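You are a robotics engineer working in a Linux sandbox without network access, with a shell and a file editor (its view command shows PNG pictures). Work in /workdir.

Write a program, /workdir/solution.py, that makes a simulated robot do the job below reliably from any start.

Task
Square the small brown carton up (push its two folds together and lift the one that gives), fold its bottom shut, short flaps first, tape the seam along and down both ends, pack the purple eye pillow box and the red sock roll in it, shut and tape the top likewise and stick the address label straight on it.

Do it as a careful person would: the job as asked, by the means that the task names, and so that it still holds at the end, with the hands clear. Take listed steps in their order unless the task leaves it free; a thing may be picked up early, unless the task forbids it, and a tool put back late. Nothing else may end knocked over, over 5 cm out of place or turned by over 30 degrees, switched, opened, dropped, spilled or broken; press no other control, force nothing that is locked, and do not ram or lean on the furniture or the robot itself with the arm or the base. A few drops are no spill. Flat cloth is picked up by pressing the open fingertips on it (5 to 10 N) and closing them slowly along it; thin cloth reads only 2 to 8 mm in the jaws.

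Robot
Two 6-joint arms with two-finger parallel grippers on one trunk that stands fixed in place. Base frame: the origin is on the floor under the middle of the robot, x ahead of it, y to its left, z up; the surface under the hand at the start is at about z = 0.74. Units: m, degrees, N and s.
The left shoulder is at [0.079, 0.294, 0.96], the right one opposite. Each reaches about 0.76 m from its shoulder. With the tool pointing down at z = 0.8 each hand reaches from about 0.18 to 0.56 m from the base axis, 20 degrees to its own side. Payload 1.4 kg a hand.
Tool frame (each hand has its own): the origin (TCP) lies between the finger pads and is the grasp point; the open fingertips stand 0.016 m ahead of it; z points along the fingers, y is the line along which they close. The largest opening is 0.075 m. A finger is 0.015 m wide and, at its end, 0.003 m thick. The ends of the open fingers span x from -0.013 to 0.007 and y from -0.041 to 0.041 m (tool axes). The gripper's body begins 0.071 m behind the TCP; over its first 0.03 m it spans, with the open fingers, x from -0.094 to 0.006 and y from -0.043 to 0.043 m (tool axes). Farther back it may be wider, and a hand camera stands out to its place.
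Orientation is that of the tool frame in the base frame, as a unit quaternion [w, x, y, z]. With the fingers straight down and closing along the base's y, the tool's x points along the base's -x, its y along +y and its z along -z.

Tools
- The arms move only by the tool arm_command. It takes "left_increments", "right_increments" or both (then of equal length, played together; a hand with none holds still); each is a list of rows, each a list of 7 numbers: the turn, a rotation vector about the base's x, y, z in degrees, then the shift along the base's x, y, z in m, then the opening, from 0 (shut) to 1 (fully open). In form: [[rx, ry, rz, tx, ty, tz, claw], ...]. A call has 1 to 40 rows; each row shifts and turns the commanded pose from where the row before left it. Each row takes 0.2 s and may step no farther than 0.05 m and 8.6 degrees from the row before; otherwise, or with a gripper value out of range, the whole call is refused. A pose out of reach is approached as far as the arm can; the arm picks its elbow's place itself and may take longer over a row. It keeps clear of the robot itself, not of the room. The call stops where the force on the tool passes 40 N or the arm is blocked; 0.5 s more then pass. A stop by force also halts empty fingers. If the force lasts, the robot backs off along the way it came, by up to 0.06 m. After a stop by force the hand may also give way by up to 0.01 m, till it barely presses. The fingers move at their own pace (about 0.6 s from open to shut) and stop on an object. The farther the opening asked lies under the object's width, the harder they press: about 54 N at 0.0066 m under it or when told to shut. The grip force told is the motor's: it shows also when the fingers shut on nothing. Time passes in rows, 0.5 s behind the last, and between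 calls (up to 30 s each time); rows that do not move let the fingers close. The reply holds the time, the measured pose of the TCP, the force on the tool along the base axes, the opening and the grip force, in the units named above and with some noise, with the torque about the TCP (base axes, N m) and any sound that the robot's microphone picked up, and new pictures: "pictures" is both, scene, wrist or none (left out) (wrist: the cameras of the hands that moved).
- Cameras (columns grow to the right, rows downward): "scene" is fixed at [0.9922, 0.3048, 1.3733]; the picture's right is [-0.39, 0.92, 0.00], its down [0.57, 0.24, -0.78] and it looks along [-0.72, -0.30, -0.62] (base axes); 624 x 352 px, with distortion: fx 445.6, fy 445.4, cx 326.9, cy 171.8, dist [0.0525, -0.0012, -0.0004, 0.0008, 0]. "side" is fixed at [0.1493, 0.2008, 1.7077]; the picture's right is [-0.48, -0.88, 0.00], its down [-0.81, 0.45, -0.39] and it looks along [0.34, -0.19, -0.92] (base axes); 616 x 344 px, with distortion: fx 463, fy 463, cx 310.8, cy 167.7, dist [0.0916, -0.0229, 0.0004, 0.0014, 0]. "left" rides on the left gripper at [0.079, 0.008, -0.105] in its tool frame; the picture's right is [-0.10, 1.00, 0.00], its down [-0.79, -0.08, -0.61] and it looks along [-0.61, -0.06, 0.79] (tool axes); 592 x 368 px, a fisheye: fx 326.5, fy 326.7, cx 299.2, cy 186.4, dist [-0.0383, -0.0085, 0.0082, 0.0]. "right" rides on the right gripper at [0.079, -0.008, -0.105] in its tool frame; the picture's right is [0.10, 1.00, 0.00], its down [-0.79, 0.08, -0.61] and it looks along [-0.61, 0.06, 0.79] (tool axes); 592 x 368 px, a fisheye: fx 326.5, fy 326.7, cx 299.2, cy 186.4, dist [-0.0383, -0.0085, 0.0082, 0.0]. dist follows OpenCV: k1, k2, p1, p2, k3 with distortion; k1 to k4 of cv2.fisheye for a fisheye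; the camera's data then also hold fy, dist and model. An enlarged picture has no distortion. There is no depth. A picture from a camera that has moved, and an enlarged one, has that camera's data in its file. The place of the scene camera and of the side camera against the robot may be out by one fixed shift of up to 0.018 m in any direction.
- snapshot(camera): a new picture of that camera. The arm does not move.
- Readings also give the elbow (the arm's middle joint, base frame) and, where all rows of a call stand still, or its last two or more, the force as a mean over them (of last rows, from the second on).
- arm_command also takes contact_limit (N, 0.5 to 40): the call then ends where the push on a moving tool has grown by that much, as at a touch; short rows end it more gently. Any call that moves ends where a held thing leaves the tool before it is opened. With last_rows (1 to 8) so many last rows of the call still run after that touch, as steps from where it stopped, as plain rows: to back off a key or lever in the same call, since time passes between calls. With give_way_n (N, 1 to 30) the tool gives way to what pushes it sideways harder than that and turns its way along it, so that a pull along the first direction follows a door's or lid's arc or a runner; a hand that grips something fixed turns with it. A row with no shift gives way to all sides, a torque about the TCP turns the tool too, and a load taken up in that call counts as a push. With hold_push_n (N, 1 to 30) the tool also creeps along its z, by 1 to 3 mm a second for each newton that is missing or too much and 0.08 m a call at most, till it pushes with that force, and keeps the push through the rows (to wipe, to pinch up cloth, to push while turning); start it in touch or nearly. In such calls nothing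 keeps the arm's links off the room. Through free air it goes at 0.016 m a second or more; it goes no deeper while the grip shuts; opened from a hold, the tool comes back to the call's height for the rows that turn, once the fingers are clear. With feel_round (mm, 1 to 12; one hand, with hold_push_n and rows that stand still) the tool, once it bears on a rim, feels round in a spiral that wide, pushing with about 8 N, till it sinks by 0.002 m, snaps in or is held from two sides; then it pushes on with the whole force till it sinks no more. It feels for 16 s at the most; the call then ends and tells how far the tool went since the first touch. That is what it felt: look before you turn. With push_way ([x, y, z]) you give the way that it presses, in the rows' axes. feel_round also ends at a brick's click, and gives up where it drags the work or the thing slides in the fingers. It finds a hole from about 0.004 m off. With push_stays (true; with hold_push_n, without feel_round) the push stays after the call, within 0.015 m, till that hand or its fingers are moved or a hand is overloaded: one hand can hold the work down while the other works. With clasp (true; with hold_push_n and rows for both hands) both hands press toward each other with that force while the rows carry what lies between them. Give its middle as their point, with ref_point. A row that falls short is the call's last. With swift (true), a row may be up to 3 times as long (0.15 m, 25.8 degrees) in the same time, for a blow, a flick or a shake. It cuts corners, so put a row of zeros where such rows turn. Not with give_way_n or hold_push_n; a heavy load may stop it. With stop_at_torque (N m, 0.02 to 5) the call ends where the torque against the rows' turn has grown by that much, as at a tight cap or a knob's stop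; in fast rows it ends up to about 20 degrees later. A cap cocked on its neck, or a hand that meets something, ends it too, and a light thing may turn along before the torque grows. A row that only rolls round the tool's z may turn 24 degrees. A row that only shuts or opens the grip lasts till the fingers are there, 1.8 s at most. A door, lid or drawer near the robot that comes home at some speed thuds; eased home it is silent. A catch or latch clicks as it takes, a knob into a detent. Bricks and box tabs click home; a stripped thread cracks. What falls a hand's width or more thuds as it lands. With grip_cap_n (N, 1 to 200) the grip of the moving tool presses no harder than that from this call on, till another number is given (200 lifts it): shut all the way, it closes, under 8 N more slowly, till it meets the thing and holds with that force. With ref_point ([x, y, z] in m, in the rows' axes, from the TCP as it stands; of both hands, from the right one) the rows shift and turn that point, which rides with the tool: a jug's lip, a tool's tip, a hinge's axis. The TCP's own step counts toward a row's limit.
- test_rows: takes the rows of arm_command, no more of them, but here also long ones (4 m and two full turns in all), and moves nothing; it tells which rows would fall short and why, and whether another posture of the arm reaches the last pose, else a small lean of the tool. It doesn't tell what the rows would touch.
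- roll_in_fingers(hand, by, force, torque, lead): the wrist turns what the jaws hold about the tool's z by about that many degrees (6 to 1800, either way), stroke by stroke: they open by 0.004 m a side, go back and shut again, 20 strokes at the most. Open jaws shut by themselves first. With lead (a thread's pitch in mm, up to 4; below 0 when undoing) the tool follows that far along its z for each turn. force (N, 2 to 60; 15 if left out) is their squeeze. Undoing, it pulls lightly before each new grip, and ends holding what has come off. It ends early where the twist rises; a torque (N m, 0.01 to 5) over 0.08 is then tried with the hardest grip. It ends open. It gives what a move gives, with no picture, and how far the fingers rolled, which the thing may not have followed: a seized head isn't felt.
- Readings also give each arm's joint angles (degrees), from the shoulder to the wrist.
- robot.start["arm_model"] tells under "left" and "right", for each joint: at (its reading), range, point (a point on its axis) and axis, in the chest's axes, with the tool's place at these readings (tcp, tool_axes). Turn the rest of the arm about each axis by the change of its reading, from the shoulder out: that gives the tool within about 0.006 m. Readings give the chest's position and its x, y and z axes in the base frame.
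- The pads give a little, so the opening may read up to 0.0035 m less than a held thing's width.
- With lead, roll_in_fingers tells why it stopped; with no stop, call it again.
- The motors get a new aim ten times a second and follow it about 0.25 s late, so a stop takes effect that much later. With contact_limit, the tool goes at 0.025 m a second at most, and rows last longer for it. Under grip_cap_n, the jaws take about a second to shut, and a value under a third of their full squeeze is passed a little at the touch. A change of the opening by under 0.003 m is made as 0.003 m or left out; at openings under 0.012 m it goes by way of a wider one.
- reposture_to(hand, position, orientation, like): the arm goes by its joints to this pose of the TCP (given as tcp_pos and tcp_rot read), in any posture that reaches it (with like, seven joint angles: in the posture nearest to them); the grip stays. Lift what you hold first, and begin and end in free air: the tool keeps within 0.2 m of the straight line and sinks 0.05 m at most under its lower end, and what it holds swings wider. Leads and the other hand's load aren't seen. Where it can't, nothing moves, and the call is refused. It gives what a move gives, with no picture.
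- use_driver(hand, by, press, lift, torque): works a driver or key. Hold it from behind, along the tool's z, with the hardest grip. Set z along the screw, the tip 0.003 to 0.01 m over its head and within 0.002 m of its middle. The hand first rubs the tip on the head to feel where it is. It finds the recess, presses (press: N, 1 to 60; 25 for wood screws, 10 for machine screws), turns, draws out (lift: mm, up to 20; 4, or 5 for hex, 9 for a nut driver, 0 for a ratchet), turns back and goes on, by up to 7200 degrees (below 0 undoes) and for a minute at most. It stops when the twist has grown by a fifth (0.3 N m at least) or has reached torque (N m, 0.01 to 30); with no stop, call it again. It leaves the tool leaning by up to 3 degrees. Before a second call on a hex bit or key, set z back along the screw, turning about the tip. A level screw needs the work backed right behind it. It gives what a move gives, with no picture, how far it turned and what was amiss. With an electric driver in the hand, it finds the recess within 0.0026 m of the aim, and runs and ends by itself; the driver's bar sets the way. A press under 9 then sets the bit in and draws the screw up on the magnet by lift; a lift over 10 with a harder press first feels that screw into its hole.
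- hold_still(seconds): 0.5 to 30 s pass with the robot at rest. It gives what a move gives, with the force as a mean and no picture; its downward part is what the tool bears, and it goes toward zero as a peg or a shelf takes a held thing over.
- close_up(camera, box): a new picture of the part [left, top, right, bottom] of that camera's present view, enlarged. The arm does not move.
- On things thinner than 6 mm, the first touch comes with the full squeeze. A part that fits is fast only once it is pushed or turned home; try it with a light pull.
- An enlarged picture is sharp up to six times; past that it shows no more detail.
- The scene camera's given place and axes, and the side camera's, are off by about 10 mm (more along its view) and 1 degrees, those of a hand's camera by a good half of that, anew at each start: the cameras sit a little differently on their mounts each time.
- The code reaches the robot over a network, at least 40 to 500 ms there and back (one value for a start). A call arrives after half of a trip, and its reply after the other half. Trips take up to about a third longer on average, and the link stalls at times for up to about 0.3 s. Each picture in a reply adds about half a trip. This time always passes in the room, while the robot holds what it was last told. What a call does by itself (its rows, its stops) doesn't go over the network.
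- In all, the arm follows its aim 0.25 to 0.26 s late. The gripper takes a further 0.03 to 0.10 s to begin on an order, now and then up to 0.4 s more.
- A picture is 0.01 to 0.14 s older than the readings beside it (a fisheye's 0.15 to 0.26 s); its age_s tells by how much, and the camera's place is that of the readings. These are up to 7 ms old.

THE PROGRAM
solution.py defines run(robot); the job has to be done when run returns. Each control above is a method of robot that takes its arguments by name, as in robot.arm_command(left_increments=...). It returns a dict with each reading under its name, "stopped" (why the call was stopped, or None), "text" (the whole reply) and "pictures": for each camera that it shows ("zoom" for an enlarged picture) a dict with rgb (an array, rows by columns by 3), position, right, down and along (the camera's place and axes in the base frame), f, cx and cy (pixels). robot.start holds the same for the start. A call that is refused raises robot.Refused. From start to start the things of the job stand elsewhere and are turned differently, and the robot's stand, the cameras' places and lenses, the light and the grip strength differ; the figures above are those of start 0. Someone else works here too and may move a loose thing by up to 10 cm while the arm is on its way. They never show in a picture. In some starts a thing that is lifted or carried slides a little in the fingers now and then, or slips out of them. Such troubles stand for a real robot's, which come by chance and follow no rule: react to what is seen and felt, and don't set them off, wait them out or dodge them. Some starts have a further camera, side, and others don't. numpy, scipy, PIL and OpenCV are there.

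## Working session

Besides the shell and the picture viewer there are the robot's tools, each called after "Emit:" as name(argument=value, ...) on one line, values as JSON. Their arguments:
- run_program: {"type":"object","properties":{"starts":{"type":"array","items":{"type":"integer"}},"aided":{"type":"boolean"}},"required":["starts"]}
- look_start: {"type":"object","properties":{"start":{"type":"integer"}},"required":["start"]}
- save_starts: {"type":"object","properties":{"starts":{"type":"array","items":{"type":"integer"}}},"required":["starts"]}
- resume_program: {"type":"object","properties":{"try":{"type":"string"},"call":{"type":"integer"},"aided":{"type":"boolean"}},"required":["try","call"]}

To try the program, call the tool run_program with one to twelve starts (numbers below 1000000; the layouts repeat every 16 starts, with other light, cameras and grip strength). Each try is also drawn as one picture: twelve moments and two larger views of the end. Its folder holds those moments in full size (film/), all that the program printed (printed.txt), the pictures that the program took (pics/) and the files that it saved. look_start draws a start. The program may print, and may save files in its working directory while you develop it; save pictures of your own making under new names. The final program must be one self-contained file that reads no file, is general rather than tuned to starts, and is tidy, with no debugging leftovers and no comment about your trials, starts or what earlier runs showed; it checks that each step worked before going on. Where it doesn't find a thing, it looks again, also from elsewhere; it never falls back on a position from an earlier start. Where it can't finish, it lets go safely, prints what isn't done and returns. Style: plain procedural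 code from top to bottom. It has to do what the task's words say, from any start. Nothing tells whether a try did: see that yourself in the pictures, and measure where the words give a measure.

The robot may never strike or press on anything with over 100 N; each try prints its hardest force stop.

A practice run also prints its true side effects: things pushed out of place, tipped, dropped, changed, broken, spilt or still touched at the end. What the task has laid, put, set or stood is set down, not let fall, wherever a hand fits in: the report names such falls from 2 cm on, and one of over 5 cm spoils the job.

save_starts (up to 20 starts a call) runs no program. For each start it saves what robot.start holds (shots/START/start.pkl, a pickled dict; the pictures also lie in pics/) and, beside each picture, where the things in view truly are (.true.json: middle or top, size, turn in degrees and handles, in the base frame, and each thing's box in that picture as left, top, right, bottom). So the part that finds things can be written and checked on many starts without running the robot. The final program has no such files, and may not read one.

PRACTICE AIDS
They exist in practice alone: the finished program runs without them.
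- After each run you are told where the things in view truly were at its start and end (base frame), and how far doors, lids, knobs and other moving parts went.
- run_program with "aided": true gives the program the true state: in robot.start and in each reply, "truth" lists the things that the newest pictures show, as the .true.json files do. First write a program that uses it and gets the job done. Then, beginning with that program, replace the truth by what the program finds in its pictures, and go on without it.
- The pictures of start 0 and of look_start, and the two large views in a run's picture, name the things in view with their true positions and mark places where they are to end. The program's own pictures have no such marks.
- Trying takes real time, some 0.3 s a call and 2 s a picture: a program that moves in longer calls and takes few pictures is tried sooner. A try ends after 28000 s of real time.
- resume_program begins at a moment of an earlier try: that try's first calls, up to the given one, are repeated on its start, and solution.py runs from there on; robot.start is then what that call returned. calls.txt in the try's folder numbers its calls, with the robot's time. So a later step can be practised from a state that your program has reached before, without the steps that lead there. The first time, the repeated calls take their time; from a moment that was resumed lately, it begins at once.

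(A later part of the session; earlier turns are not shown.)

```bash
cd /workdir; cat dev/c_cam.py dev/d_fit.py dev/e_find.py
```

```text
# ---------------------------------------------------------------- cameras

def camera_pose(pic):
    u, _, v = np.linalg.svd(np.column_stack([pic["right"], pic["down"], pic["along"]]))
    return pose(u @ v, pic["position"])


def project(pic, T, points):
    """Pixels of base-frame points in a picture whose camera stands at T."""
    p = (np.asarray(points, float) - T[:3, 3]) @ T[:3, :3]
    k = pic.get("dist")
    if pic.get("model") == "fisheye":
        r = np.hypot(p[..., 0], p[..., 1]) + 1e-12
        a = np.arctan2(r, p[..., 2])
        s = a * (1 + k[0] * a ** 2 + k[1] * a ** 4 + k[2] * a ** 6 + k[3] * a ** 8) / r
        x, y = p[..., 0] * s, p[..., 1] * s
    else:
        z = np.maximum(p[..., 2], 1e-3)
        x, y = p[..., 0] / z, p[..., 1] / z
        if k is not None:
            r = np.minimum(x * x + y * y, 2.0)
            s = 1 + k[0] * r + k[1] * r * r + k[4] * r ** 3
            x, y = (x * s + 2 * k[2] * x * y + k[3] * (r + 2 * x * x), y * s + k[2] * (r + 2 * y * y) + 2 * k[3] * x * y)
    return np.stack([pic["f"] * x + pic["cx"], pic.get("fy", pic["f"]) * y + pic["cy"]], -1)


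def rays(pic, T, pixels):
    """Unit directions in the base frame that the pixels look along."""
    pixels = np.asarray(pixels, float)
    x = (pixels[..., 0] - pic["cx"]) / pic["f"]
    y = (pixels[..., 1] - pic["cy"]) / pic.get("fy", pic["f"])
    k = pic.get("dist")
    r = np.hypot(x, y) + 1e-12
    a = r.copy()
    if pic.get("model") == "fisheye":
        for _ in range(8):
            a = r / (1 + k[0] * a ** 2 + k[1] * a ** 4 + k[2] * a ** 6 + k[3] * a ** 8)
    else:
        for _ in range(0 if k is None else 8):
            a = r / (1 + k[0] * a ** 2 + k[1] * a ** 4 + k[4] * a ** 6)
        a = np.arctan(a)
    return np.stack([x / r * np.sin(a), y / r * np.sin(a), np.cos(a)], -1) @ T[:3, :3].T


def on_level(pic, T, pixels, z):
    d = rays(pic, T, pixels)
    return T[:3, 3] + d * ((z - T[2, 3]) / np.minimum(d[..., 2:], -1e-3))


# ---------------------------------------------------------------- shapes, and fitting them to pictures

LENGTH, WIDTH, HEIGHT, BOARD, FLAP = 0.22, 0.15, 0.1015, 0.0035, 0.076


def carton_slabs(T, skew, flaps):
    """The carton's panels as (pose, half size): four walls, four bottom flaps, four top flaps.

    Its frame has x along the length, y from the front wall to the back wall and z from bottom to top.
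    Walls and flaps go front, left, back, right; a flap is open at 0 degrees and shut at 90.
    """
    lean = vec(-math.cos(math.radians(skew)), math.sin(math.radians(skew)), 0) * WIDTH
    a, b = vec(-LENGTH / 2, -WIDTH / 2, 0), vec(LENGTH / 2, -WIDTH / 2, 0)
    corners = [a, b, b + lean, a + lean]
    walls, ends = [], [[], []]
    for k in range(4):
        p, q = corners[k], corners[(k + 1) % 4]
        along, size = unit(q - p), np.linalg.norm(q - p)
        inward = vec(-along[1], along[0], 0)
        middle = (p + q) / 2 - inward * BOARD / 2
        high = HEIGHT / 2 - BOARD * (k % 2)
        walls.append((T @ pose(np.column_stack([along, inward, EZ]), middle), vec(size / 2, BOARD / 2, high)))
        for end, up in enumerate((-EZ, EZ)):
            angle = math.radians(flaps[4 * end + k])
            out = up * math.cos(angle) + inward * math.sin(angle)
            R = np.column_stack([along, np.cross(out, along), out])
            ends[end].append((T @ pose(R, middle + up * high + out * FLAP / 2),
                              vec(size / 2 - (0.005 if k % 2 else 0.001), BOARD / 2, FLAP / 2)))
    return walls + ends[0] + ends[1]


def cast(slabs, origin, directions):
    """Distance to the first slab along each ray (inf where there is none), and the normal there."""
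    depth, normal = np.full(len(directions), np.inf), np.zeros((len(directions), 3))
    for T, half in slabs:
        o, d = (origin - T[:3, 3]) @ T[:3, :3], directions @ T[:3, :3]
        d = np.where(np.abs(d) < 1e-9, 1e-9, d)
        near, far = (-np.sign(d) * half - o) / d, (np.sign(d) * half - o) / d
        face, t = near.argmax(1), near.max(1)
        hit = (t < far.min(1)) & (t > 0) & (t < depth)
        depth[hit] = t[hit]
        normal[hit] = T[:3, :3].T[face[hit]] * -np.sign(d[hit, face[hit]])[:, None]
    return depth, normal


def slab_edges(half, spacing):
    """Points along a slab's edges in its own frame, with the edges' directions."""
    points, ways = [], []
    for k in range(3):
        n = int(2 * half[k] / spacing)
        if n < 2:
            continue
        for s in (-1, 1):
            for t in (-1, 1):
                p = np.zeros((n, 3))
                p[:, k] = (np.arange(n) + 0.5) / n * 2 - 1
                p[:, (k + 1) % 3], p[:, (k + 2) % 3] = s, t
                points.append(p * half)
                ways.append(np.tile(np.eye(3)[k], (n, 1)))
    return np.vstack(points), np.vstack(ways)


def block(xs, ys, zs):
    return list(itertools.product(xs, ys, zs))


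def gripper_parts(width):
    """Corner points of the convex parts of a hand, in its tool frame."""
    parts = []
    for s in (-1, 1):
        y = s * width / 2
        middle = block((-0.056, 0.008), (y, y + s * 0.026), (-0.055,))
        parts.append(block((-0.009, 0.007), (y, y + s * 0.003), (0.016,)) + middle)
        parts.append(middle + block((-0.094, 0.008), (y, y + s * 0.028), (-0.065, -0.075)))
    side = max(0.045, width / 2 + 0.028)
    parts.append(block((-0.094, 0.008), (-side, side), (-0.068, -0.1)))
    parts.append(block((-0.085, -0.012), (-0.032, 0.032), (-0.1, -0.2)))
    parts.append(block((-0.012, 0.102), (-0.014, 0.014), (-0.106, -0.136)))
    return [np.array(p) for p in parts]


def hull_mask(pic, C, parts):
    """The pixels that convex parts, given by their corners in the base frame, cover."""
    mask = np.zeros(pic["rgb"].shape[:2], np.uint8)
    t = np.linspace(0, 1, 5)[:, None, None, None]
    for p in parts:
        p = (p[:, None] * t + p[None] * (1 - t)).reshape(-1, 3)
        p = p[(p - C[:3, 3]) @ C[:3, 2] > 0.012]
        if len(p) > 2:
            cv2.fillConvexPoly(mask, cv2.convexHull(np.clip(project(pic, C, p), -5000, 5000).astype(np.int32)), 1)
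    return mask


def grow(mask, n):
    return cv2.dilate(mask.astype(np.uint8), cv2.getStructuringElement(cv2.MORPH_ELLIPSE, (2 * n + 1, 2 * n + 1))) > 0


def tint(rgb):
    """Logarithms of red over green and of blue over green, which shade hardly changes."""
    v = np.log(np.asarray(rgb, np.float32) + 6)
    return np.stack([v[..., 0] - v[..., 1], v[..., 2] - v[..., 1]], -1)


def sample(image, pixels):
    pixels = np.asarray(pixels, np.float32)
    flat = pixels.reshape(-1, 2)
    flat = np.vstack([flat, np.zeros((-len(flat) % 512, 2), np.float32)]).reshape(-1, 512, 2)
    out = cv2.remap(image, flat[..., 0], flat[..., 1], cv2.INTER_LINEAR, borderMode=cv2.BORDER_REPLICATE)
    return out.reshape(-1, *image.shape[2:])[:pixels.size // 2].reshape(pixels.shape[:-1] + image.shape[2:])


def find_edges(view, C, slabs, reach, inner=False, only=None):
    """Pairs points on the visible edges of the slabs, or of only one, with the edges that the picture shows near them."""
    pic, eye = view["pic"], C[:3, 3]
    parts = [slab_edges(half, 0.01) for _, half in slabs]
    index = np.concatenate([np.full(len(p), k) for k, (p, _) in enumerate(parts)])
    local = np.vstack([p for p, _ in parts])
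    world = np.vstack([apply(T, p) for (T, _), (p, _) in zip(slabs, parts)])
    way = np.vstack([w @ T[:3, :3].T for (T, _), (_, w) in zip(slabs, parts)])
    at = project(pic, C, world)
    along = project(pic, C, world + 0.001 * way) - at
    along /= np.linalg.norm(along, axis=1, keepdims=True) + 1e-9
    normal = along[:, ::-1] * (1, -1)
    far = np.linalg.norm(world - eye, axis=1)
    rows, columns = pic["rgb"].shape[:2]
    keep = ((world - eye) @ C[:3, 2] > 0.02) & (at > 3).all(1) & (at < (columns - 4, rows - 4)).all(1)
    keep &= only is None or index == only
    keep[keep] = cast(slabs, eye, (world - eye)[keep] / far[keep, None])[0] > far[keep] - 0.001
    index, local, at, along, normal, far = (v[keep] for v in (index, local, at, along, normal, far))
    if not len(at):
        return None
    (d0, n0), (d1, n1) = (cast(slabs, eye, rays(pic, C, at + s * 0.7 * normal)) for s in (-1, 1))
    normal[np.isinf(d0)] *= -1
    outline = np.isinf(d0) != np.isinf(d1)
    outline &= np.isinf(cast(slabs, eye, rays(pic, C, at + 4 * normal))[0])
    keep = outline.copy()
    if inner:
        (d2, n2), (d3, n3) = (cast(slabs, eye, rays(pic, C, at + s * 5 * normal)) for s in (-1, 1))
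        both = np.isfinite(d0) & np.isfinite(d1) & np.isfinite(d2) & np.isfinite(d3)
        with np.errstate(invalid="ignore"):
            keep |= both & ((np.abs(d0 - d1) > 0.012) | (((n0 * n1).sum(1) < 0.8) & ((n2 * n3).sum(1) < 0.8)))
    index, local, at, along, normal, far, outline = (v[keep] for v in (index, local, at, along, normal, far, outline))
    if not len(at):
        return None
    steps = np.arange(-reach - 3, reach + 4)
    grid = (at[:, None, None] + normal[:, None, None] * steps[None, :, None, None]
            + along[:, None, None] * np.arange(-2, 3)[None, None, :, None])
    colour, like, hidden = (sample(view[k], grid).mean(2) for k in ("tone", "like", "hidden"))
    hidden = np.maximum(hidden, ((grid < 0) | (grid > (columns - 1, rows - 1))).any((2, 3)))
    change = np.linalg.norm(colour[:, 2:] - colour[:, :-2], axis=2)
    strong = change[:, 2:-2]
    peak = (strong >= change[:, 1:-3]) & (strong >= change[:, 3:-1])
    inside, outside = like[:, :-6], like[:, 6:]
    worth = np.where(outline[:, None], np.clip(inside - outside, 0.03, 1) * inside, 0.5 * np.minimum(inside, outside))
    seen = (hidden[:, :-6] < 0.1) & (hidden[:, 6:] < 0.1) & (hidden[:, 3:-3] < 0.1)
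    score = np.minimum(strong / 0.12, 1) * worth * peak * seen * np.exp(-0.5 * (steps[3:-3] / reach) ** 2)
    best, n = score.argmax(1), np.arange(len(at))
    a, b, c = (change[n, best + k] for k in (1, 2, 3))
    offset = steps[3:-3][best] + np.clip(0.5 * (a - c) / np.minimum(a - 2 * b + c, -1e-6), -0.5, 0.5)
    weight = score[n, best]
    return dict(index=index, local=local, normal=normal, found=at + normal * offset[:, None], offset=offset,
                weight=np.where(weight > 0.08, np.sqrt(weight), 0), outline=outline, open=seen[:, reach])


def edge_misses(view, C, slabs, edges):
    T = np.array([T for T, _ in slabs])[edges["index"]]
    world = np.einsum("nij,nj->ni", T[:, :3, :3], edges["local"]) + T[:, :3, 3]
    return ((project(view["pic"], C, world) - edges["found"]) * edges["normal"]).sum(1)


def fit_edges(views, model, x0, spread, reaches=(24, 16, 10, 6, 4, 3), inner=False, centre=None):
    """Moves the numbers x, each within about its spread, till model(x) lies on the pictures' edges.

    model(x) gives the slabs and each view's camera pose. Returns x and the share of edges that agree.
    """
    x, spread = np.array(x0, float), np.array(spread, float)
    centre = x.copy() if centre is None else np.array(centre, float)
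    for reach in reaches:
        slabs, cameras = model(x)
        found = [find_edges(v, C, slabs, reach, inner and reach <= 6) for v, C in zip(views, cameras)]
        if all(e is None for e in found):
            return x, 0.0
        weight, outline, shown = (np.concatenate([e[k] for e in found if e]) for k in ("weight", "outline", "open"))

        def misses(x):
            slabs, cameras = model(x)
            return np.concatenate([edge_misses(v, C, slabs, e) for v, C, e in zip(views, cameras, found) if e])
        r = misses(x)
        J = np.column_stack([(misses(x + 0.01 * d) - r) / 0.01 for d in np.diag(spread)])
        u, step = (x - centre) / spread, np.zeros(len(x))
        for scale in np.geomspace(reach, max(0.8, reach / 5), 8):
            w = weight ** 2 / (1 + ((r + J @ step) / scale) ** 2) ** 2 / max(1.5, reach / 4) ** 2
            step = -np.linalg.solve((J.T * w) @ J + np.eye(len(x)), (J.T * w) @ r + u)
        x += step * spread
    agree = (np.abs(misses(x)) < 2) & (weight > 0)
    return x, (agree & outline & shown).sum() / max(20, (outline & shown).sum())


# ---------------------------------------------------------------- finding the loose things
# Each thing's frame has x along its length and z up. The gun's x runs from the handle to the roller,
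# the label's from its free end to its far end.

def brick(*half):
    return block(*[(-h, h) for h in half])


def disc(x, y, radius, zs):
    return [(x + radius * math.cos(a), y + radius * math.sin(a), z) for a in np.arange(16) * math.pi / 8 for z in zs]


SHAPES = dict(box=[("purple", brick(0.0625, 0.026, 0.018)), ("light", block((-0.038, 0.038), (-0.017, 0.017), (0.018,)))],
              sock=[("wool", brick(0.058, 0.013, 0.008) + brick(0.047, 0.026, 0.009) + brick(0.047, 0.015, 0.02)),
                    ("light", block((-0.02, 0.02), (-0.022, 0.022), (0.018,)))],
              gun=[("red", block((-0.153, -0.029), (-0.029, -0.004), (-0.014, 0.014))),
                   ("orange", disc(0.0355, 0.009, 0.0545, (-0.023, 0.025))), ("red", disc(0.0355, 0.009, 0.037, (0.027,)))],
              label=[("dark", block((-0.033, 0.085), (-0.06, 0.06), (-0.075, -0.001))), ("light", block((-0.057, 0.057), (-0.038, 0.038), (0,)))])
BULK = dict(box=[((0, 0, 0), (0.0625, 0.026, 0.018))], sock=[((0, 0, 0), (0.058, 0.026, 0.02))],
            gun=[((0.0355, 0.009, 0), (0.05, 0.05, 0.029)), ((-0.09, -0.0165, 0), (0.063, 0.014, 0.016)), ((0.12, -0.04, 0), (0.033, 0.022, 0.027))],
            label=[((0.026, 0, -0.038), (0.059, 0.06, 0.037)), ((0, 0, 0), (0.057, 0.038, 0.001))])
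HANDS = dict(gun="right", sock="right", box="left", label="left")
LEVELS = dict(box=0.018, sock=0.02, gun=0.029, label=0.075)


def colours(view):
    """For each colour of the things, how much each pixel speaks for it or against it; 0 where the arms hide it."""
    if "colours" not in view:
        red, blue = (view["tint"] - S["brown"][view["hand"]]).transpose(2, 0, 1)
        bright = cv2.GaussianBlur(view["pic"]["rgb"], (0, 0), 0.7).max(2).astype(np.float32)
        grey = np.minimum(0.2 - np.abs(red + 0.22), 0.25 - np.abs(blue - 0.35)) / 0.05
        dark = np.minimum((0.53 - bright / np.percentile(bright[view["hidden"] == 0], 75)) / 0.08, grey)
        found = dict(purple=np.minimum((blue - 0.55) / 0.12, (0.22 - np.abs(red)) / 0.06), red=(red - 0.38) / 0.15,
                     orange=np.minimum((-0.22 - blue) / 0.12, (0.55 - red) / 0.1), dark=dark)
        found["light"] = -0.5 * np.clip(np.max(list(found.values()), 0), 0, 1)
        found.update(card=4 * view["like"] - 1.2, paper=1 - 4 * view["like"], wool=found["red"])
        view["colours"] = {name: np.clip(c, -0.6, 1) * (1 - view["hidden"]) for name, c in found.items()}
    return view["colours"]


def paint(outlines, size):
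    """For each pixel, one more than the number of the last outline that covers it."""
    canvas = np.zeros(size[::-1], np.uint8)
    for k, outline in outlines:
        cv2.fillConvexPoly(canvas, cv2.convexHull((outline * 16).astype(np.int32)), k + 1, shift=4)
    return canvas


def likeness(views, parts, T=np.eye(4)):
    """How much the pixels speak for convex parts at T, how many of their coloured ones show, and how many they have."""
    total = np.zeros(3)
    for view in views:
        outlines = [np.clip(project(view["pic"], view["C"], apply(T, points)), -200, 800) for _, points in parts]
        low = np.vstack(outlines).min(0).astype(int) - 1
        names = list(dict.fromkeys(colour for colour, _ in parts))
        canvas = paint([(names.index(colour), o - low) for (colour, _), o in zip(parts, outlines)], np.vstack(outlines).max(0).astype(int) + 2 - low)
        (u, v), (rows, columns) = np.maximum(low, 0), view["hidden"].shape
        within = canvas[v - low[1]:max(0, rows - low[1]), u - low[0]:max(0, columns - low[0])]
        window = np.s_[v:v + within.shape[0], u:u + within.shape[1]]
        for k, colour in enumerate(names, 1):
            total[0] += colours(view)[colour][window][within == k].sum()
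            if colour != "light":
                total[1:] += (1 - view["hidden"][window][within == k]).sum(), np.count_nonzero(canvas == k)
    return total


def shows(views, parts, T, least=0.35):
    speaks, shown, covered = likeness(views, parts, T)
    S["why"] = "%.2f/%.2f" % (speaks / max(shown, 1), shown / max(covered, 1))  # dev
    return speaks > least * shown and shown > 0.3 * covered


def climb(worth, x, steps, halvings):
    """Moves the numbers x to where they are worth the most, in ever smaller steps."""
    x, best = np.array(x, float), worth(x)
    for k in range(halvings):
        moves = [s * d / 2 ** k for d in np.diag(steps) for s in (1, -1)]
        for _ in range(12):
            last = best
            for d in moves:
                value = worth(x + d)
                if value > best:
                    x, best = x + d, value
            if best == last:
                break
    return best, x


def spot(views, name, near=None):
    """The pose of a thing that lies on the table, within 0.14 m of near if that is given; None where it does not show."""
    z = TABLE + LEVELS[name]
    x, y = np.meshgrid(np.arange(0.1, 0.9, 0.004), np.arange(-0.8, 0.8, 0.004), indexing="ij")
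    possible = (x > S["mat"][0] - 0.2) & (x < 0.78) & (np.abs(y - S["mat"][1]) < 0.6)
    if near is not None:
        possible &= np.hypot(x - near[0, 3], y - near[1, 3]) < 0.14
    for view in views:
        gun = [apply(S["items"]["gun"], points) for _, points in SHAPES["gun"] if "gun" in S["items"]]
        colours(view)["wool"] = colours(view)["red"] * ~grow(hull_mask(view["pic"], view["C"], gun), 6)
    maps = []
    for colour, points in SHAPES[name]:
        laid = [level_map(view, colours(view)[colour], z + 0.7 * np.max(points, 0)[2]) for view in views]
        maps.append((sum(c * shown for c, shown in laid) / np.maximum(sum(shown for _, shown in laid), 1)).astype(np.float32))
    starts = []
    for yaw in range(-90, 90 if name in ("box", "sock") else 270, 12):
        canvas = paint(enumerate((np.array(points) @ turn(EZ, yaw).T)[:, 1::-1] / 0.004 + 40 for _, points in SHAPES[name]), (81, 81))
        total = possible * sum(cv2.filter2D(m, -1, (canvas == k).astype(np.float32)) for k, m in enumerate(maps, 1))
        starts.append((x.flat[total.argmax()], y.flat[total.argmax()], yaw))

    def placed(p):
        return pose(turn(EZ, p[2]), (p[0], p[1], z))

    def worth(p):
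        return likeness(views, SHAPES[name], placed(p))[0]

    rough = max((climb(worth, p, (0.008, 0.008, 6), 1) for p in sorted(starts, key=worth)[-5:]), key=lambda found: found[0])
    T = placed(climb(worth, rough[1], (0.004, 0.004, 3), 4)[1])
    return T if shows(views, SHAPES[name], T) else None


def bulk(name, T):
    return [(T @ pose(np.eye(3), centre), vec(*half)) for centre, half in BULK[name]]


def note_item(name, T):
    S["items"][name], S["things"][name] = T, bulk(name, T)


def search(names):
    """Looks over the table, from more and more places, till these things are found."""
    for hand in SIGN:
        wanted, views = [name for name in names if HANDS[name] == hand], []
        for k, (x, y, turned) in enumerate(((-0.09, 0.3, 0), (0.04, 0.4, 20), (-0.1, 0.45, -20), (0.05, 0.22, 0), (-0.08, 0.08, 0), (0.12, 0.4, -25))):
            if not wanted:
                break
            try:
                views.append(watch(hand, vec(S["mat"][0] + x, S["mat"][1] + SIGN[hand] * y, TABLE), 0.4, 60, SIGN[hand] * turned))
            except Trouble:
                continue
            for name in list(wanted) if k else []:
                T = spot(views, name)
                if T is not None:
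                    note_item(name, T)
                    wanted.remove(name)
        if wanted:
            raise Trouble(f"the {wanted[0]} is not to be seen")


def locate(name):
    """Takes a close look at a thing, following it where it no longer lies as it was last seen."""
    for k, turned in enumerate((0, 30, -30, 0, 30, -30)):
        near = S["items"][name]
        target = apply(near, dict(gun=(-0.02, 0, 0)).get(name, (0, 0, 0)))
        T = spot([watch(HANDS[name], target, 0.27 + 0.05 * (name == "gun") + 0.04 * (k % 3), 62, turned)], name, near)
        if T is not None:
            note_item(name, T)
            tell_item(name)  # dev
            if np.linalg.norm((T - near)[:3, 3]) < 0.025:
                return T
        elif k in (1, 3):
            search([name])
    raise Trouble(f"the {name} is not to be seen well")


def survey():
    """Notes the leaflet that stands behind the mat, what may lie behind that, and the things of the job."""
    x, y = S["mat"]
    S["things"]["leaflet"] = [(pose(turn(EY, 20), (x + 0.235, y + 0.05, 0.873)), vec(0.012, 0.28, 0.145))]
    search(list(HANDS))
    behind = max(x + 0.27, max(box_corners(slab)[:, 0].max() for name in HANDS for slab in S["things"][name]) + 0.02)
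    S["things"]["clutter"] = [(pose(np.eye(3), (behind + 0.15, y, TABLE)), vec(0.15, 0.7, 0.15))]


def flap_contrast(view, slabs, k):
    """How clearly the picture shows card that ends at the three free edges of a flap."""
    (T, half), eye, t, total = slabs[4 + k], view["C"][:3, 3], np.linspace(-0.9, 0.9, 18)[:, None], 0
    for way, out in ((EX, EZ), (EZ, EX), (EZ, -EX)):
        points = apply(T, (t * way + out) * half)
        at, inner = (project(view["pic"], view["C"], p) for p in (points, points - 0.005 * T[:3, :3] @ out))
        along = np.gradient(at, axis=0)
        length = np.linalg.norm(along, axis=1)
        normal = along[:, ::-1] * (1, -1) / length[:, None]
        normal *= np.sign(((at - inner) * normal).sum(1))[:, None]
        far = np.linalg.norm(points - eye, axis=1)
        shown = cast(slabs[:4 + k] + slabs[5 + k:], eye, (points - eye) / far[:, None])[0] > far - 0.002
        shown &= (at > 4).all(1) & (at < np.array(view["hidden"].shape[::-1]) - 5).all(1) & (sample(view["hidden"], at) < 0.1)
        if shown.sum() > 3:
            tones = np.array([sample(view["tone"], at + d * normal)[shown].mean(0) for d in (-3, -1.5, 0, 1.5, 3)])
            step = np.linalg.norm(tones[2:] - tones[:-2], axis=1).max()
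            card = sample(view["like"], at - 4 * normal)[shown].mean()
            total += (min(step, 0.5) * min(1, 2 * card) - 0.1) * length[shown].sum()
    return total


def fit_carton(views, guesses, loose, free):
    """The guess that suits the pictures best, the carton's pose, skew and flaps, and whether they show it clearly."""
    skew, flaps = S["carton"]["skew"], S["carton"]["flaps"].copy()

    def placed(T, x):
        centre = T[:3, 3] * (1, 1, 0)
        return pose(turn(EZ, x[2]), centre + (x[0], x[1], 0)) @ shifted(T, -centre), x[3] if loose else skew, flaps

    def panels(T, x):
        return [("card", box_corners(slab)) for slab in carton_slabs(*placed(T, x))]

    def contrast(k, angle):
        flaps[k] = angle
        slabs = carton_slabs(*placed(guesses[best], x))
        return sum(flap_contrast(view, slabs, k) for view in views)

    found = [climb(lambda x: likeness(views, panels(T, x))[0], (0, 0, 0, skew), (0.02, 0.02, 6, 12), 3) for T in guesses]
    best = int(np.argmax([worth for worth, _ in found]))
    x = found[best][1]
    for reaches in ((10, 6, 4), (6, 4, 3)):
        for k in free:
            flaps[k] = max(range(-6, 136 if k % 2 else 94, 3), key=lambda angle: contrast(k, angle))
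        x, share = fit_edges(views, lambda x: (carton_slabs(*placed(guesses[best], x)), [v["C"] for v in views]), x, (0.01, 0.01, 4, 6), reaches)
    S["share"] = share  # dev
    return best, placed(guesses[best], x), shows(views, panels(guesses[best], x), np.eye(4), 0.5) * share


def see_carton(*guesses, loose=False, free=()):
    """Looks at the carton with both hands and notes how it lies; returns which guess was right.

    A guess is a pose of the carton, which may be off by a shift and a turn on the table.
    A loose carton may be skewed, and the free flaps may stand at any angle.
    """
    for turned in (0, 25, -25, 10):
        target = middle() + 0.01 * EZ
        S["views"] = [watch(hand, target, 0.38, 55, SIGN[hand] * turned) for hand in SIGN]
        best, state, clear = fit_carton(S["views"], guesses or [S["carton"]["T"]], loose, free)
        if clear > 0.25:
            note_carton(*state)
        tell_carton(S["views"], clear, target)  # dev
        if clear > 0.5 and np.linalg.norm((middle() - target)[:2]) < 0.06:
            return best
    raise Trouble("the carton does not lie as it should")
```

```bash
cd /workdir; cat dev/f_bits.py dev/f_carton.py
```

```text
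# ---------------------------------------------------------------- taking things and putting them down

ROLLER = vec(0.141, -0.0495, 0)
BAR = np.array([(x, 0, 0, 0.03) for x in (-0.042, -0.014, 0.014, 0.042)])
BALLS = dict(box=BAR, sock=BAR, gun=np.array(
    [(0.0355 + 0.03 * math.cos(a), 0.009 + 0.03 * math.sin(a), 0, 0.033) for a in np.arange(6) * math.pi / 3]
    + [(0.1, -0.025, 0, 0.03), (0.141, -0.0495, 0.012, 0.016), (0.141, -0.0495, -0.012, 0.016)]
    + [(x, -0.0165, 0, 0.02) for x in np.arange(-0.14, -0.02, 0.025)]))
NEAR = dict(SHAPES, gun=[("red", block((-0.153, -0.029), (-0.0275, -0.0055), (-0.014, 0.014)))])
JAWS = dict(box=(1.0, 0.051, 12), sock=(1.0, 0.047, 12), gun=(0.8, 0.022, 200))


def ease(hand, poses, skip=("carton", "table", "arm")):
    """How comfortably an arm follows these poses: below 0 it cannot, 1 is ample."""
    found = [joints(hand, T) for T in poses]
    margin = min(m for _, m in found)
    jump = max([np.abs(a[0] - b[0]).max() for a, b in zip(found, found[1:])], default=0)
    if margin < 4 or jump > 70:
        return min(margin - 4, 70 - jump) / 20 - 1
    return min((margin - 4) / 20, (min(clearance(hand, q, skip) for q, _ in found) - 0.005) / 0.02, 1) + margin / 1000


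def balls_at(name, T):
    return np.c_[apply(T, BALLS[name][:, :3]), BALLS[name][:, 3]]


def gun_grip(side, lean, along=-0.045):
    """The tool's pose in the gun's frame, with the camera towards the roller (side 1) or away from it."""
    return pose(aim(turn(EY, -lean) @ -EZ, side * EX), (along, -0.0165, -0.007))


def bar_grip(end, tilt, offset=0.0):
    """The tool's pose in the frame of the box or the sock roll."""
    return pose(turn(EZ, 90 - 90 * end), (0, 0, 0)) @ at_tip(turn(EY, tilt) @ aim(-EZ, EX), (offset, 0, -0.002), vec(0, 0, 0.016))


def best_grip(name, places, grips=None):
    """The grip that suits a thing best at all these places, with its rating."""
    hand = HANDS[name]
    if grips is None and name == "gun":
        grips = [gun_grip(-1, lean, -0.055) for lean in (20, 5, 35)]
    elif grips is None:
        grips = [bar_grip(end, tilt) for tilt in (0, 15, -15, 30, -30) for end in (1, -1)]
    claw, S["claw"][hand] = S["claw"][hand], JAWS[name][0]
    rated = [(min(ease(hand, [G @ K, backed(G @ K, 0.07)], ("table", "arm", name)) for G in places) - n / 100, K) for n, K in enumerate(grips)]
    S["claw"][hand] = claw
    return max(rated, key=lambda r: r[0])


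def hold(name, K):
    """Notes that a hand holds a thing with this grip."""
    hand = HANDS[name]
    S["things"].pop(name, None)
    S["held"][hand], S["load"][hand] = (name, K), balls_at(name, inv(K))
    S["weight"][hand] = apply(inv(K), (0.025, 0, -0.005)), 4.5 * EZ * (name == "gun")


def unload(hand):
    S["held"][hand], S["load"][hand], S["weight"][hand] = None, None, (TIP, np.zeros(3))


def holds(name):
    return 0.6 < S["reply"][HANDS[name] + "_grip_width"] / JAWS[name][1] < 1.35


def unmoved(name, view):
    """Whether a picture from close by shows the thing where it was noted."""
    def worth(x):
        return likeness([view], NEAR[name], S["items"][name] @ pose(turn(EZ, x[2]), (x[0], x[1], 0)))[0]
    best, x = climb(worth, np.zeros(3), (0.012, 0.012, 8), 3)
    speaks, shown, _ = likeness([view], NEAR[name], S["items"][name])
    speaks < 0.45 * shown and print("  hover", name, (x * (1000, 1000, 1)).round(), round(speaks / max(shown, 1), 2), round(best / max(shown, 1), 2)); dump_views("h" + name, [view])  # dev
    return speaks > 0.3 * shown and (best < 1.3 * speaks or np.hypot(*x[:2]) < 0.012)


def take(name, choose):
    """Picks a thing up from the table with the grip that choose() gives after its rating; returns that choice."""
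    hand, (claw, _, force) = HANDS[name], JAWS[name]
    for _ in range(4):
        G = locate(name)
        choice = choose()
        rating, K = choice[:2]
        if rating < -0.3:
            raise Trouble(f"the {name} cannot be gripped where it lies")
        travel(hand, backed(G @ K, 0.07), claw, exact=True)
        if not unmoved(name, look(hand)):
            continue
        move({hand: G @ K}, step=0.012)
        settle({hand: G @ K})
        move({}, {hand: 0.0}, wait=6, grip_cap_n=force)
        print(f"took {name} {rating:.2f}", S["reply"][hand + "_grip_width"])  # dev
        if holds(name):
            hold(name, K)
            S["hub"] = hub_offset(K) if name == "gun" else None
            move({hand: shifted(G @ K, 0.06 * EZ)}, step=0.012)
            return choice
        move({}, {hand: claw}, wait=3, grip_cap_n=200)
        move({hand: backed(G @ K, 0.07)})
    raise Trouble(f"the {name} does not stay in the hand")


def hub_offset(K):
    """How far from its place for this grip the right hand's camera sees the hub of the held gun."""
    view = look("right")
    return climb(lambda d: likeness([view], SHAPES["gun"][2:], view["T"] @ inv(K) @ pose(np.eye(3), d))[0], np.zeros(3), (0.004, 0.002, 0.004), 4)[1]


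def put(name, G):
    """Sets the held thing down on the table at G."""
    hand = HANDS[name]
    T = G @ S["held"][hand][1]
    travel(hand, shifted(T, 0.05 * EZ), exact=True)
    if not holds(name):
        raise Trouble(f"the {name} is no longer in the hand")
    move({hand: shifted(T, 0.003 * EZ)}, step=0.01)
    unload(hand)
    move({hand: T}, wait=1)
    move({}, {hand: JAWS[name][0]}, wait=3, grip_cap_n=200)
    note_item(name, G)
    move({hand: backed(T, 0.07)})


def spot_rating(name, G, needed):
    """How well a thing lies at G: on the table, clear of the room that is needed, and easy to take again."""
    balls = balls_at(name, G)
    bearing = balls[:9]
    free = min(room(balls, needed + [s for other, thing in S["things"].items() if other not in (name, "carton") for s in thing]),
               bearing[:, 0].min() - (S["mat"][0] - 0.185), 0.61 - np.abs(bearing[:, 1] - S["mat"][1]).max())
    if free < 0:
        return free - 1
    grips = [gun_grip(1, 15)] if name == "gun" else [bar_grip(end, tilt) for tilt in (15, -15) for end in (1, -1)]
    return min(free / 0.03, best_grip(name, [G], grips)[0], 1)


def free_spot(name, needed):
    """The best place for a thing that is in the way, or for the gun to lie turned for the grip that tapes."""
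    A, best = S["items"][name], (0, None)
    yaws = (50, 65, 80, 95, 110) if name == "gun" else heading(turn(EZ, 90) @ A[:3, :3]) + vec(0, 30, -30, 60, -60, 90)
    for x, y, yaw in itertools.product(np.arange(0.26, 0.64, 0.025), np.arange(0.22, 0.6, 0.025) * SIGN[HANDS[name]], yaws):
        G = pose(turn(EZ, yaw), (x, y, A[2, 3]))
        if name != "gun" and G[:3, 0] @ A[:3, 0] < 0:
            G = turn_about(G, 180)
        cost = 0.6 * gap(A, G)[0] + gap(A, G)[1] / 900
        rating = min(spot_rating(name, G, needed), 0.8) if 0.8 - cost > best[0] else 0
        if rating - cost > best[0]:
            best = max(best, (min(rating, best_grip(name, [A, G])[0] + 0.2) - cost, G), key=lambda b: b[0])
    print("  spot", name, round(best[0], 2), best[1] is not None and (best[1][:2, 3].round(3), round(yaw_of(best[1]))))  # dev
    if best[1] is None:
        raise Trouble(f"there is no free place for the {name}")
    return best[1]


def carry(name, G):
    take(name, lambda: best_grip(name, [S["items"][name], G]))
    put(name, G)


# ---------------------------------------------------------------- handling the carton

def note_carton(T=None, skew=None, flaps=None):
    carton = S.setdefault("carton", {})
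    carton.update({k: v for k, v in dict(T=T, skew=skew, flaps=flaps).items() if v is not None})
    S["things"]["carton"] = carton_slabs(carton["T"], carton["skew"], carton["flaps"])


def tip(hand):
    return apply(tool(hand), TIP)


def wall_way(T, hand, lean):
    """For a hand at its side of the lying carton: its poses with the fingertip on a circle round the lower fold there."""
    s, across, ahead = SIGN[hand], T[:3, 0], T[:3, 2]
    hinge = apply(T, (s * LENGTH / 2, 0, -0.005)) * (1, 1, 0) + (TABLE + 0.002) * EZ
    points = [(0, 0.166, 0.01), (45, 0.138), (90, 0.138), (135, 0.138)] if lean == 1 else [(0, 0.012, 0.01)]
    ways = []
    for forward in (0, 0.15, 0.3, 0.45, 0.6, 0.8):
        def way(angle, radius, rise=0.0, R=aim(-s * across * lean - EZ + ahead * forward, -ahead)):
            return at_tip(R, hinge + radius * (s * across * math.cos(math.radians(angle)) + EZ * math.sin(math.radians(angle))) + rise * EZ)
        ways.append((min(0.7, ease(hand, [way(*p) for p in points], ("carton", "table", "arm", "box", "sock", "gun"))) - forward / 10, way))
    return max(ways, key=lambda w: w[0])


def bend_walls(most):
    """Pushes the carton's two outer folds together and lifts the one that gives, till the short walls lean over by most.

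    One hand stands on the table behind the lower fold; the other has the upper fold between its fingertips.
    """
    T, skew = S["carton"]["T"], S["carton"]["skew"]
    hand, angle = ("right", skew) if skew < 90 else ("left", 180 - skew)
    stop, inward, flat = OTHER[hand], -SIGN[hand] * T[:3, 0], skew < 10
    way = wall_way(T, hand, 1)[1]
    aims = {stop: wall_way(T, stop, 0.7)[1](0, 0.011, 0.01), hand: way(0, 0.164, 0.012) if flat else backed(way(angle, 0.151), 0.022)}
    travel(stop, shifted(aims[stop], 0.08 * EZ + 0.015 * inward), 0.0)
    travel(hand, shifted(aims[hand], 0.05 * EZ - 0.015 * inward), 0.09 if flat else 0.25)
    move(aims)
    settle(aims)
    push(stop, -5 * EZ)
    push(hand, -2 * EZ * flat)
    move({stop: shifted(aims[stop], -0.013 * EZ), hand: shifted(aims[hand], -0.013 * EZ) if flat else way(angle, 0.146)}, step=0.005)
    aims = {h: shifted(A, (tool(h) - A)[2, 3] * EZ) for h, A in aims.items()}

    def squeeze(force, target, step):
        push(stop, -5 * EZ - force * inward)
        push(hand, force * inward)
        move({stop: aims[stop], hand: target}, step=step, wait=1)

    if flat:
        for far, rise, force in ((0, 0.001, 0), (0.025, 0.001, 0), (0.028, 0.002, 5), (0.03, 0.02, 9), (0.035, 0.045, 12), (0.045, 0.06, 14)):
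            squeeze(force, shifted(aims[hand], far * inward + rise * EZ), 0.005)
    else:
        squeeze(3, shifted(way(angle, 0.146), 0.012 * inward), 0.005)
    T = shifted(T, inward * ((tip(stop) - T[:3, 3]) @ inward - LENGTH / 2 - 0.003))
    way = wall_way(T, hand, 1)[1]
    for a in np.linspace(45 if flat else angle + 8, 98, 5):
        squeeze(np.interp(a, (30, 60, 100), (12, 6, 2)), way(a, 0.138), 0.008)
    push(stop)
    push(hand, -2.5 * EZ * (not flat))
    move({stop: [shifted(aims[stop], out * inward + up * EZ) for out, up in ((0.01, 0.04), (0.09, 0.17))], hand: S["goal"][hand]})
    move({hand: [way(a, 0.138) for a in np.linspace(98, most, round((most - 98) / 6) + 2)]}, step=0.01, wait=36)
    folds(most)  # dev
    rest = most - S["spring"]
    move({hand: [way(a, 0.14) for a in np.linspace(most, rest, 8)]}, step=0.012)
    push(hand)
    move({hand: [way(rest - a, 0.152, 0.008) for a in (4, 14, 24)]}, step=0.012)
    move({hand: shifted(S["goal"][hand], 0.03 * EZ - 0.04 * inward)})
    note_carton(T, 70 if flat else 90)


def square_up():
    """Opens the flat carton, and bends its walls on, or back, till they rest square."""
    most, S["spring"] = 104, 42
    for k in range(7):
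        onward = S["carton"]["skew"] < 90
        bend_walls(most)
        see_carton(loose=True)
        skew = S["carton"]["skew"]
        if skew > 10:
            S["spring"] = most - (skew if onward else 180 - skew)
            most = float(np.clip(90 + S["spring"], 100, 138))
        if abs(skew - 90) < 3 + k / 2:
            return
    raise Trouble("the carton does not stay square")


def flap_grip(k, side, slant, roll):
    """The tool's pose, in the carton's frame, with the open flap k between the jaws."""
    z = turn(EY, slant) @ -EZ
    return carton_slabs(np.eye(4), 90, np.zeros(8))[4 + k][0] @ pose(aim(z, roll * np.cross(EY, z)), (side, 0, 0.008))


def heading(R):
    """How far the carton's length is turned from across the robot."""
    return math.degrees(math.atan2(-R[0, 0] * np.sign(R[1, 0]), abs(R[1, 0])))


def carton_corners(T):
    return np.vstack([box_corners(slab) for slab in carton_slabs(T, 90, S["carton"]["flaps"])])


def tilted(T, degrees):
    """The resting carton tipped over its far edge, or, below 0, over its near one."""
    ahead = turn(EZ, heading(T)) @ EX
    edge = T[:3, 3] * (1, 1, 0) + TABLE * EZ + ahead * np.sign(degrees) * ((carton_corners(T) - T[:3, 3]) @ ahead * np.sign(degrees)).max()
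    return pose(np.eye(3), edge) @ pose(turn(np.cross(EZ, ahead), degrees), (0, 0, 0)) @ pose(np.eye(3), -edge) @ T


def through_air(A, B, rise=0.035):
    """The carton's poses from A to B, lifted clear of the table in between."""
    n = max(2, math.ceil(gap(A, B)[1] / 15))
    way = []
    for t in np.linspace(0, 1, n + 1):
        level = between(turn_about(A, -heading(A)), turn_about(B, -heading(B)), t)
        T = turn_about(level, heading(A) + t * (heading(B) - heading(A)))
        way.append(shifted(resting(T[:3, :3], *T[:2, 3]), rise * EZ))
    return [A] + way + [B]


def turn_about(T, yaw):
    return pose(turn(EZ, yaw) @ T[:3, :3], T[:3, 3])


def plan_stand_up(ends):
    """The hand and its poses that best stand the lying carton up by its upper flap, at one of the ends."""
    A, things, claws = S["carton"]["T"], dict(S["things"]), dict(S["claw"])
    k = 4 * int(A[0, 2] < 0) + 2 * int(A[2, 1] > 0)
    S["things"]["carton"] = [slab for n, slab in enumerate(things["carton"]) if n != 4 + k]
    S["claw"].update(left=1.0, right=1.0)
    square = turn(EY, 90) @ turn_about(A, -heading(A))[:3, :3].round()
    best = (-1, None, None, None, None, None)
    for pitch in (18, 26, 34):
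        arc = [tilted(A, a) for a in np.linspace(0.01, pitch, 4)]
        ways = []
        for (yaw, x, y), worth in ends:
            B = resting(turn(EZ, yaw) @ square, x, y)
            way = through_air(arc[-1], B)
            if min(carton_room(T) for T in arc[2:] + way + [B]) > 0.01:
                ways.append((way, B, worth))
        for hand, slant, roll, side in itertools.product(SIGN, range(-60, 61, 15), (1, -1), (-0.035, 0, 0.035)):
            K = flap_grip(k, side, slant, roll)
            held, rim = arc[-1] @ K, apply(K, (0, 0, -0.03 / math.cos(math.radians(slant))))
            up = held[:3, 1] * np.sign(held[2, 1])
            hook = [shifted(held, apply(T, rim) - apply(arc[-1], rim) + up * rise) for T, rise in zip(arc, (0.015, 0.03, 0.03, 0.03))]
            hook = [backed(hook[0], 0.075)] + hook
            start = ease(hand, hook[:2], ("arm",)) - pitch / 300
            for way, B, worth in ways:
                if start + worth > best[0] and joints(hand, B @ K)[1] > 6:
                    poses = [T @ K for T in way]
                    rating = min(start, ease(hand, hook[2:] + poses + [backed(B @ K, 0.06)], ("carton", "arm"))) + worth
                    best = max(best, (rating, hand, hook, poses, B, (slant, roll, side, pitch)), key=lambda b: b[0])
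    S["things"], S["claw"] = things, claws
    return best


def stand_up(x, y, yaw, loose):
    """Stands the lying carton up by its upper flap, with that end on top, at about this place."""
    for _ in range(3):
        A = S["carton"]["T"]
        rating, hand, hook, poses, B, how = plan_stand_up([((yaw, x, y), 0), ((yaw + 2, x, y + 0.025), -0.15)])
        print("stand up", round(rating, 2), hand, how, B is not None and B[:3, 3])  # dev
        if rating < -0.3:
            raise Trouble("no hand can stand the carton up")
        travel(OTHER[hand], rest_pose(OTHER[hand]))
        travel(hand, hook[0], 1.0, exact=True)
        move({hand: hook[1]}, step=0.01)
        move({hand: hook[2:]}, step=0.01)
        move({hand: poses[0]}, {hand: 0.0}, step=0.01, wait=2)
        move({hand: poses[1:]}, step=0.012, wait=1)
        move({}, {hand: 0.6}, wait=2)
        move({hand: backed(poses[-1], 0.07)})
        note_carton(B)
        if see_carton(B, A, shifted(turn_about(A, heading(B) - heading(A)), (B - A)[:3, 3] * (1, 1, 0)), loose=loose) == 0:
            return
    raise Trouble("the carton does not stand up")


def carton_room(T):
    """How far the carton, at this pose, keeps from the other things."""
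    points = np.vstack([box_corners(slab) for slab in carton_slabs(T, 90, S["carton"]["flaps"])])
    return room(np.c_[points, np.zeros(len(points))], [s for name, thing in S["things"].items() if name != "carton" for s in thing])


def resting(R, x, y):
    """The carton's pose on the table at x, y, turned so."""
    corners = np.vstack([box_corners(slab) for slab in carton_slabs(pose(R, (0, 0, 0)), 90, S["carton"]["flaps"])])
    return pose(R, (x, y, TABLE - corners[:, 2].min()))


def middle():
    return np.mean([slab[0][:3, 3] for slab in S["things"]["carton"][:4]], 0)


def on_table(x, y, yaw):
    return pose(turn(EZ, yaw), (x, y, TABLE))


def footing():
    """The level frame under the middle of the carton, with y along its length."""
    return on_table(*middle()[:2], heading(S["carton"]["T"]))


def places_to(B):
    A = footing()
    return [between(A, B, t) for t in np.linspace(0, 1, math.ceil(max(gap(A, B)[0] / 0.025, gap(A, B)[1] / 8, 1)) + 1)]


def slide(x, y, yaw):
    """Slides the carton to this place: if it is flat with the fingertips on it, else with a light clasp on its short walls."""
    flat, places = S["carton"]["skew"] < 25, places_to(on_table(x, y, yaw))
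    claws, ways = dict(S["claw"]), {}
    S["claw"].update(left=0.0, right=0.0)
    for hand, s in SIGN.items():
        options = []
        for lean, forward, roll in itertools.product((0, 0.2) if flat else (0.45, 0.7, 1.0), (0, 0.3, 0.6), range(-60, 61, 20)):
            z = vec(forward, -s * lean, -1)
            if flat:
                K = at_tip(turn(z, roll) @ aim(z, -EX), (0, s * 0.11, 0.011), vec(0, 0, 0.016))
            else:
                K = at_tip(turn(z, roll) @ aim(z, -s * EY), (0, s * (LENGTH / 2 + BOARD), middle()[2] - TABLE + HEIGHT / 2 - 0.03), vec(0.005, 0, 0.015))
            clear = shifted(K, 0.018 * (EZ if flat else s * EY))
            way = [places[0] @ clear] + [T @ K for T in places] + [places[-1] @ clear]
            options.append((min(ease(hand, way[::2] + way[-1:], ("carton", "table", "arm")), 0.7) + lean / 10 - forward / 10 - abs(roll) / 200, way))
        rating, ways[hand] = max(options, key=lambda o: o[0])
        print("  slide", hand, round(rating, 2))  # dev
        if rating < -0.3:
            raise Trouble("the hands cannot slide the carton")
    S["claw"] = claws
    for hand, way in ways.items():
        travel(hand, shifted(way[0], 0.04 * EZ), 0.0)
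    move({hand: way[0] for hand, way in ways.items()})
    settle({hand: way[0] for hand, way in ways.items()})
    move({hand: way[1] for hand, way in ways.items()}, step=0.008)
    for k, T in enumerate(places + places[-1:]):
        for hand, s in SIGN.items():
            push(hand, -4.5 * (EZ if flat else s * T[:3, 1]))
        mend(SIGN, 0.7 * (k > 0))
        move({hand: way[min(k, len(places) - 1) + 1] for hand, way in ways.items()}, step=0.01)
    for hand in SIGN:
        push(hand)
    move({hand: way[-2:] for hand, way in ways.items()}, step=0.008)
    move({hand: shifted(way[-1], 0.04 * EZ) for hand, way in ways.items()})
    note_carton(places[-1] @ inv(places[0]) @ S["carton"]["T"])


def bring(x, y, yaw, near=0.012, straight=2.5):
    """Slides the carton till it is seen at this place."""
    for _ in range(3):
        far, turned = gap(footing(), on_table(x, y, yaw))
        if far < near and turned < straight:
            return
        before = S["carton"]["T"]
        slide(x, y, yaw)
        see_carton(S["carton"]["T"], before, loose=S["carton"]["skew"] > 25 and 0 < S["carton"]["flaps"][0] < 89)


def plan_roll(A, back):
    """The carton's poses as it rolls over its far edge and slides back, and both hands' poses on its short walls."""
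    ahead, across = turn(EZ, heading(A)) @ EX, turn(EZ, heading(A)) @ EY
    tilts = np.linspace(0.01, 90, 10)
    way = [shifted(tilted(A, a), -ahead * back * np.interp(a, (0, 40, 70, 90), (0, 0.65, 0.65, 1))) for a in tilts]
    worst, plan = min(carton_room(T) for T in way[3:]) / 0.02, {}
    for hand, s in SIGN.items():
        spot = apply(inv(A), A[:3, 3] + s * across * (LENGTH / 2 + BOARD) - 0.05 * ahead + (HEIGHT / 2 - 0.025) * EZ)
        options = []
        for lean, dip, roll in itertools.product((8, 12, 16, 20, 24), (0, 20, 40, 60), range(-120, 1, 20)):
            side = turn(across, dip) @ ahead
            z = side * math.sin(math.radians(lean)) - s * across * math.cos(math.radians(lean))
            poses = [at_tip(turn(s * -z, a - 45 + roll) @ aim(z, -side), apply(T, spot), vec(0, 0, 0.016)) for a, T in zip(tilts, way)]
            clear = [shifted(T, 0.025 * s * across) for T in (poses[0], poses[-1])]
            rating = ease(hand, [clear[0], *poses[::3], clear[1]], ("carton", "arm"))
            options.append((min(rating, 0.3 + rating / 10) - lean / 60 + 0.3 - abs(roll) / 1500, [clear[0], *poses, clear[1]]))
        rating, plan[hand] = max(options, key=lambda o: o[0])
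        worst = min(worst, rating)
    return worst, way, plan


def roll_over():
    """Clasps the standing carton by its short walls and lays it down away from the robot."""
    S["claw"].update(left=0.0, right=0.0)
    rating, way, plan = max((plan_roll(S["carton"]["T"], back) for back in (0.16, 0.14, 0.18)), key=lambda p: p[0])
    print("roll", round(rating, 2), way[-1][:3, 3])  # dev
    if rating < -0.3:
        raise Trouble("the hands cannot roll the carton over")
    across = turn(EZ, heading(way[0])) @ EY
    for hand, poses in plan.items():
        travel(hand, poses[0], 0.0)
    settle({hand: poses[0] for hand, poses in plan.items()})
    move({hand: poses[1] for hand, poses in plan.items()}, step=0.006)
    for hand, s in SIGN.items():
        push(hand, -6 * s * across)
    move({hand: poses[1] for hand, poses in plan.items()}, wait=2)
    for k in range(2, len(way) + 1):
        move({hand: shifted(poses[k], 0.005 * EZ * (k < len(way))) for hand, poses in plan.items()}, step=0.012)
    for hand in SIGN:
        push(hand)
    move({hand: poses[-2:] for hand, poses in plan.items()}, step=0.008)
    note_carton(way[-1])
    if see_carton(way[-1], way[0]):
        raise Trouble("the carton has not rolled over")


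def turn_over():
    """Turns the carton from standing on its open flaps to standing on its taped bottom."""
    if S["carton"]["T"][2, 2] < -0.5:
        bring(*S["places"]["rolling"], near=0.02, straight=5)
        roll_over()
    if S["carton"]["T"][2, 2] < 0.5:
        stand_up(*S["places"]["packing"], loose=False)
```

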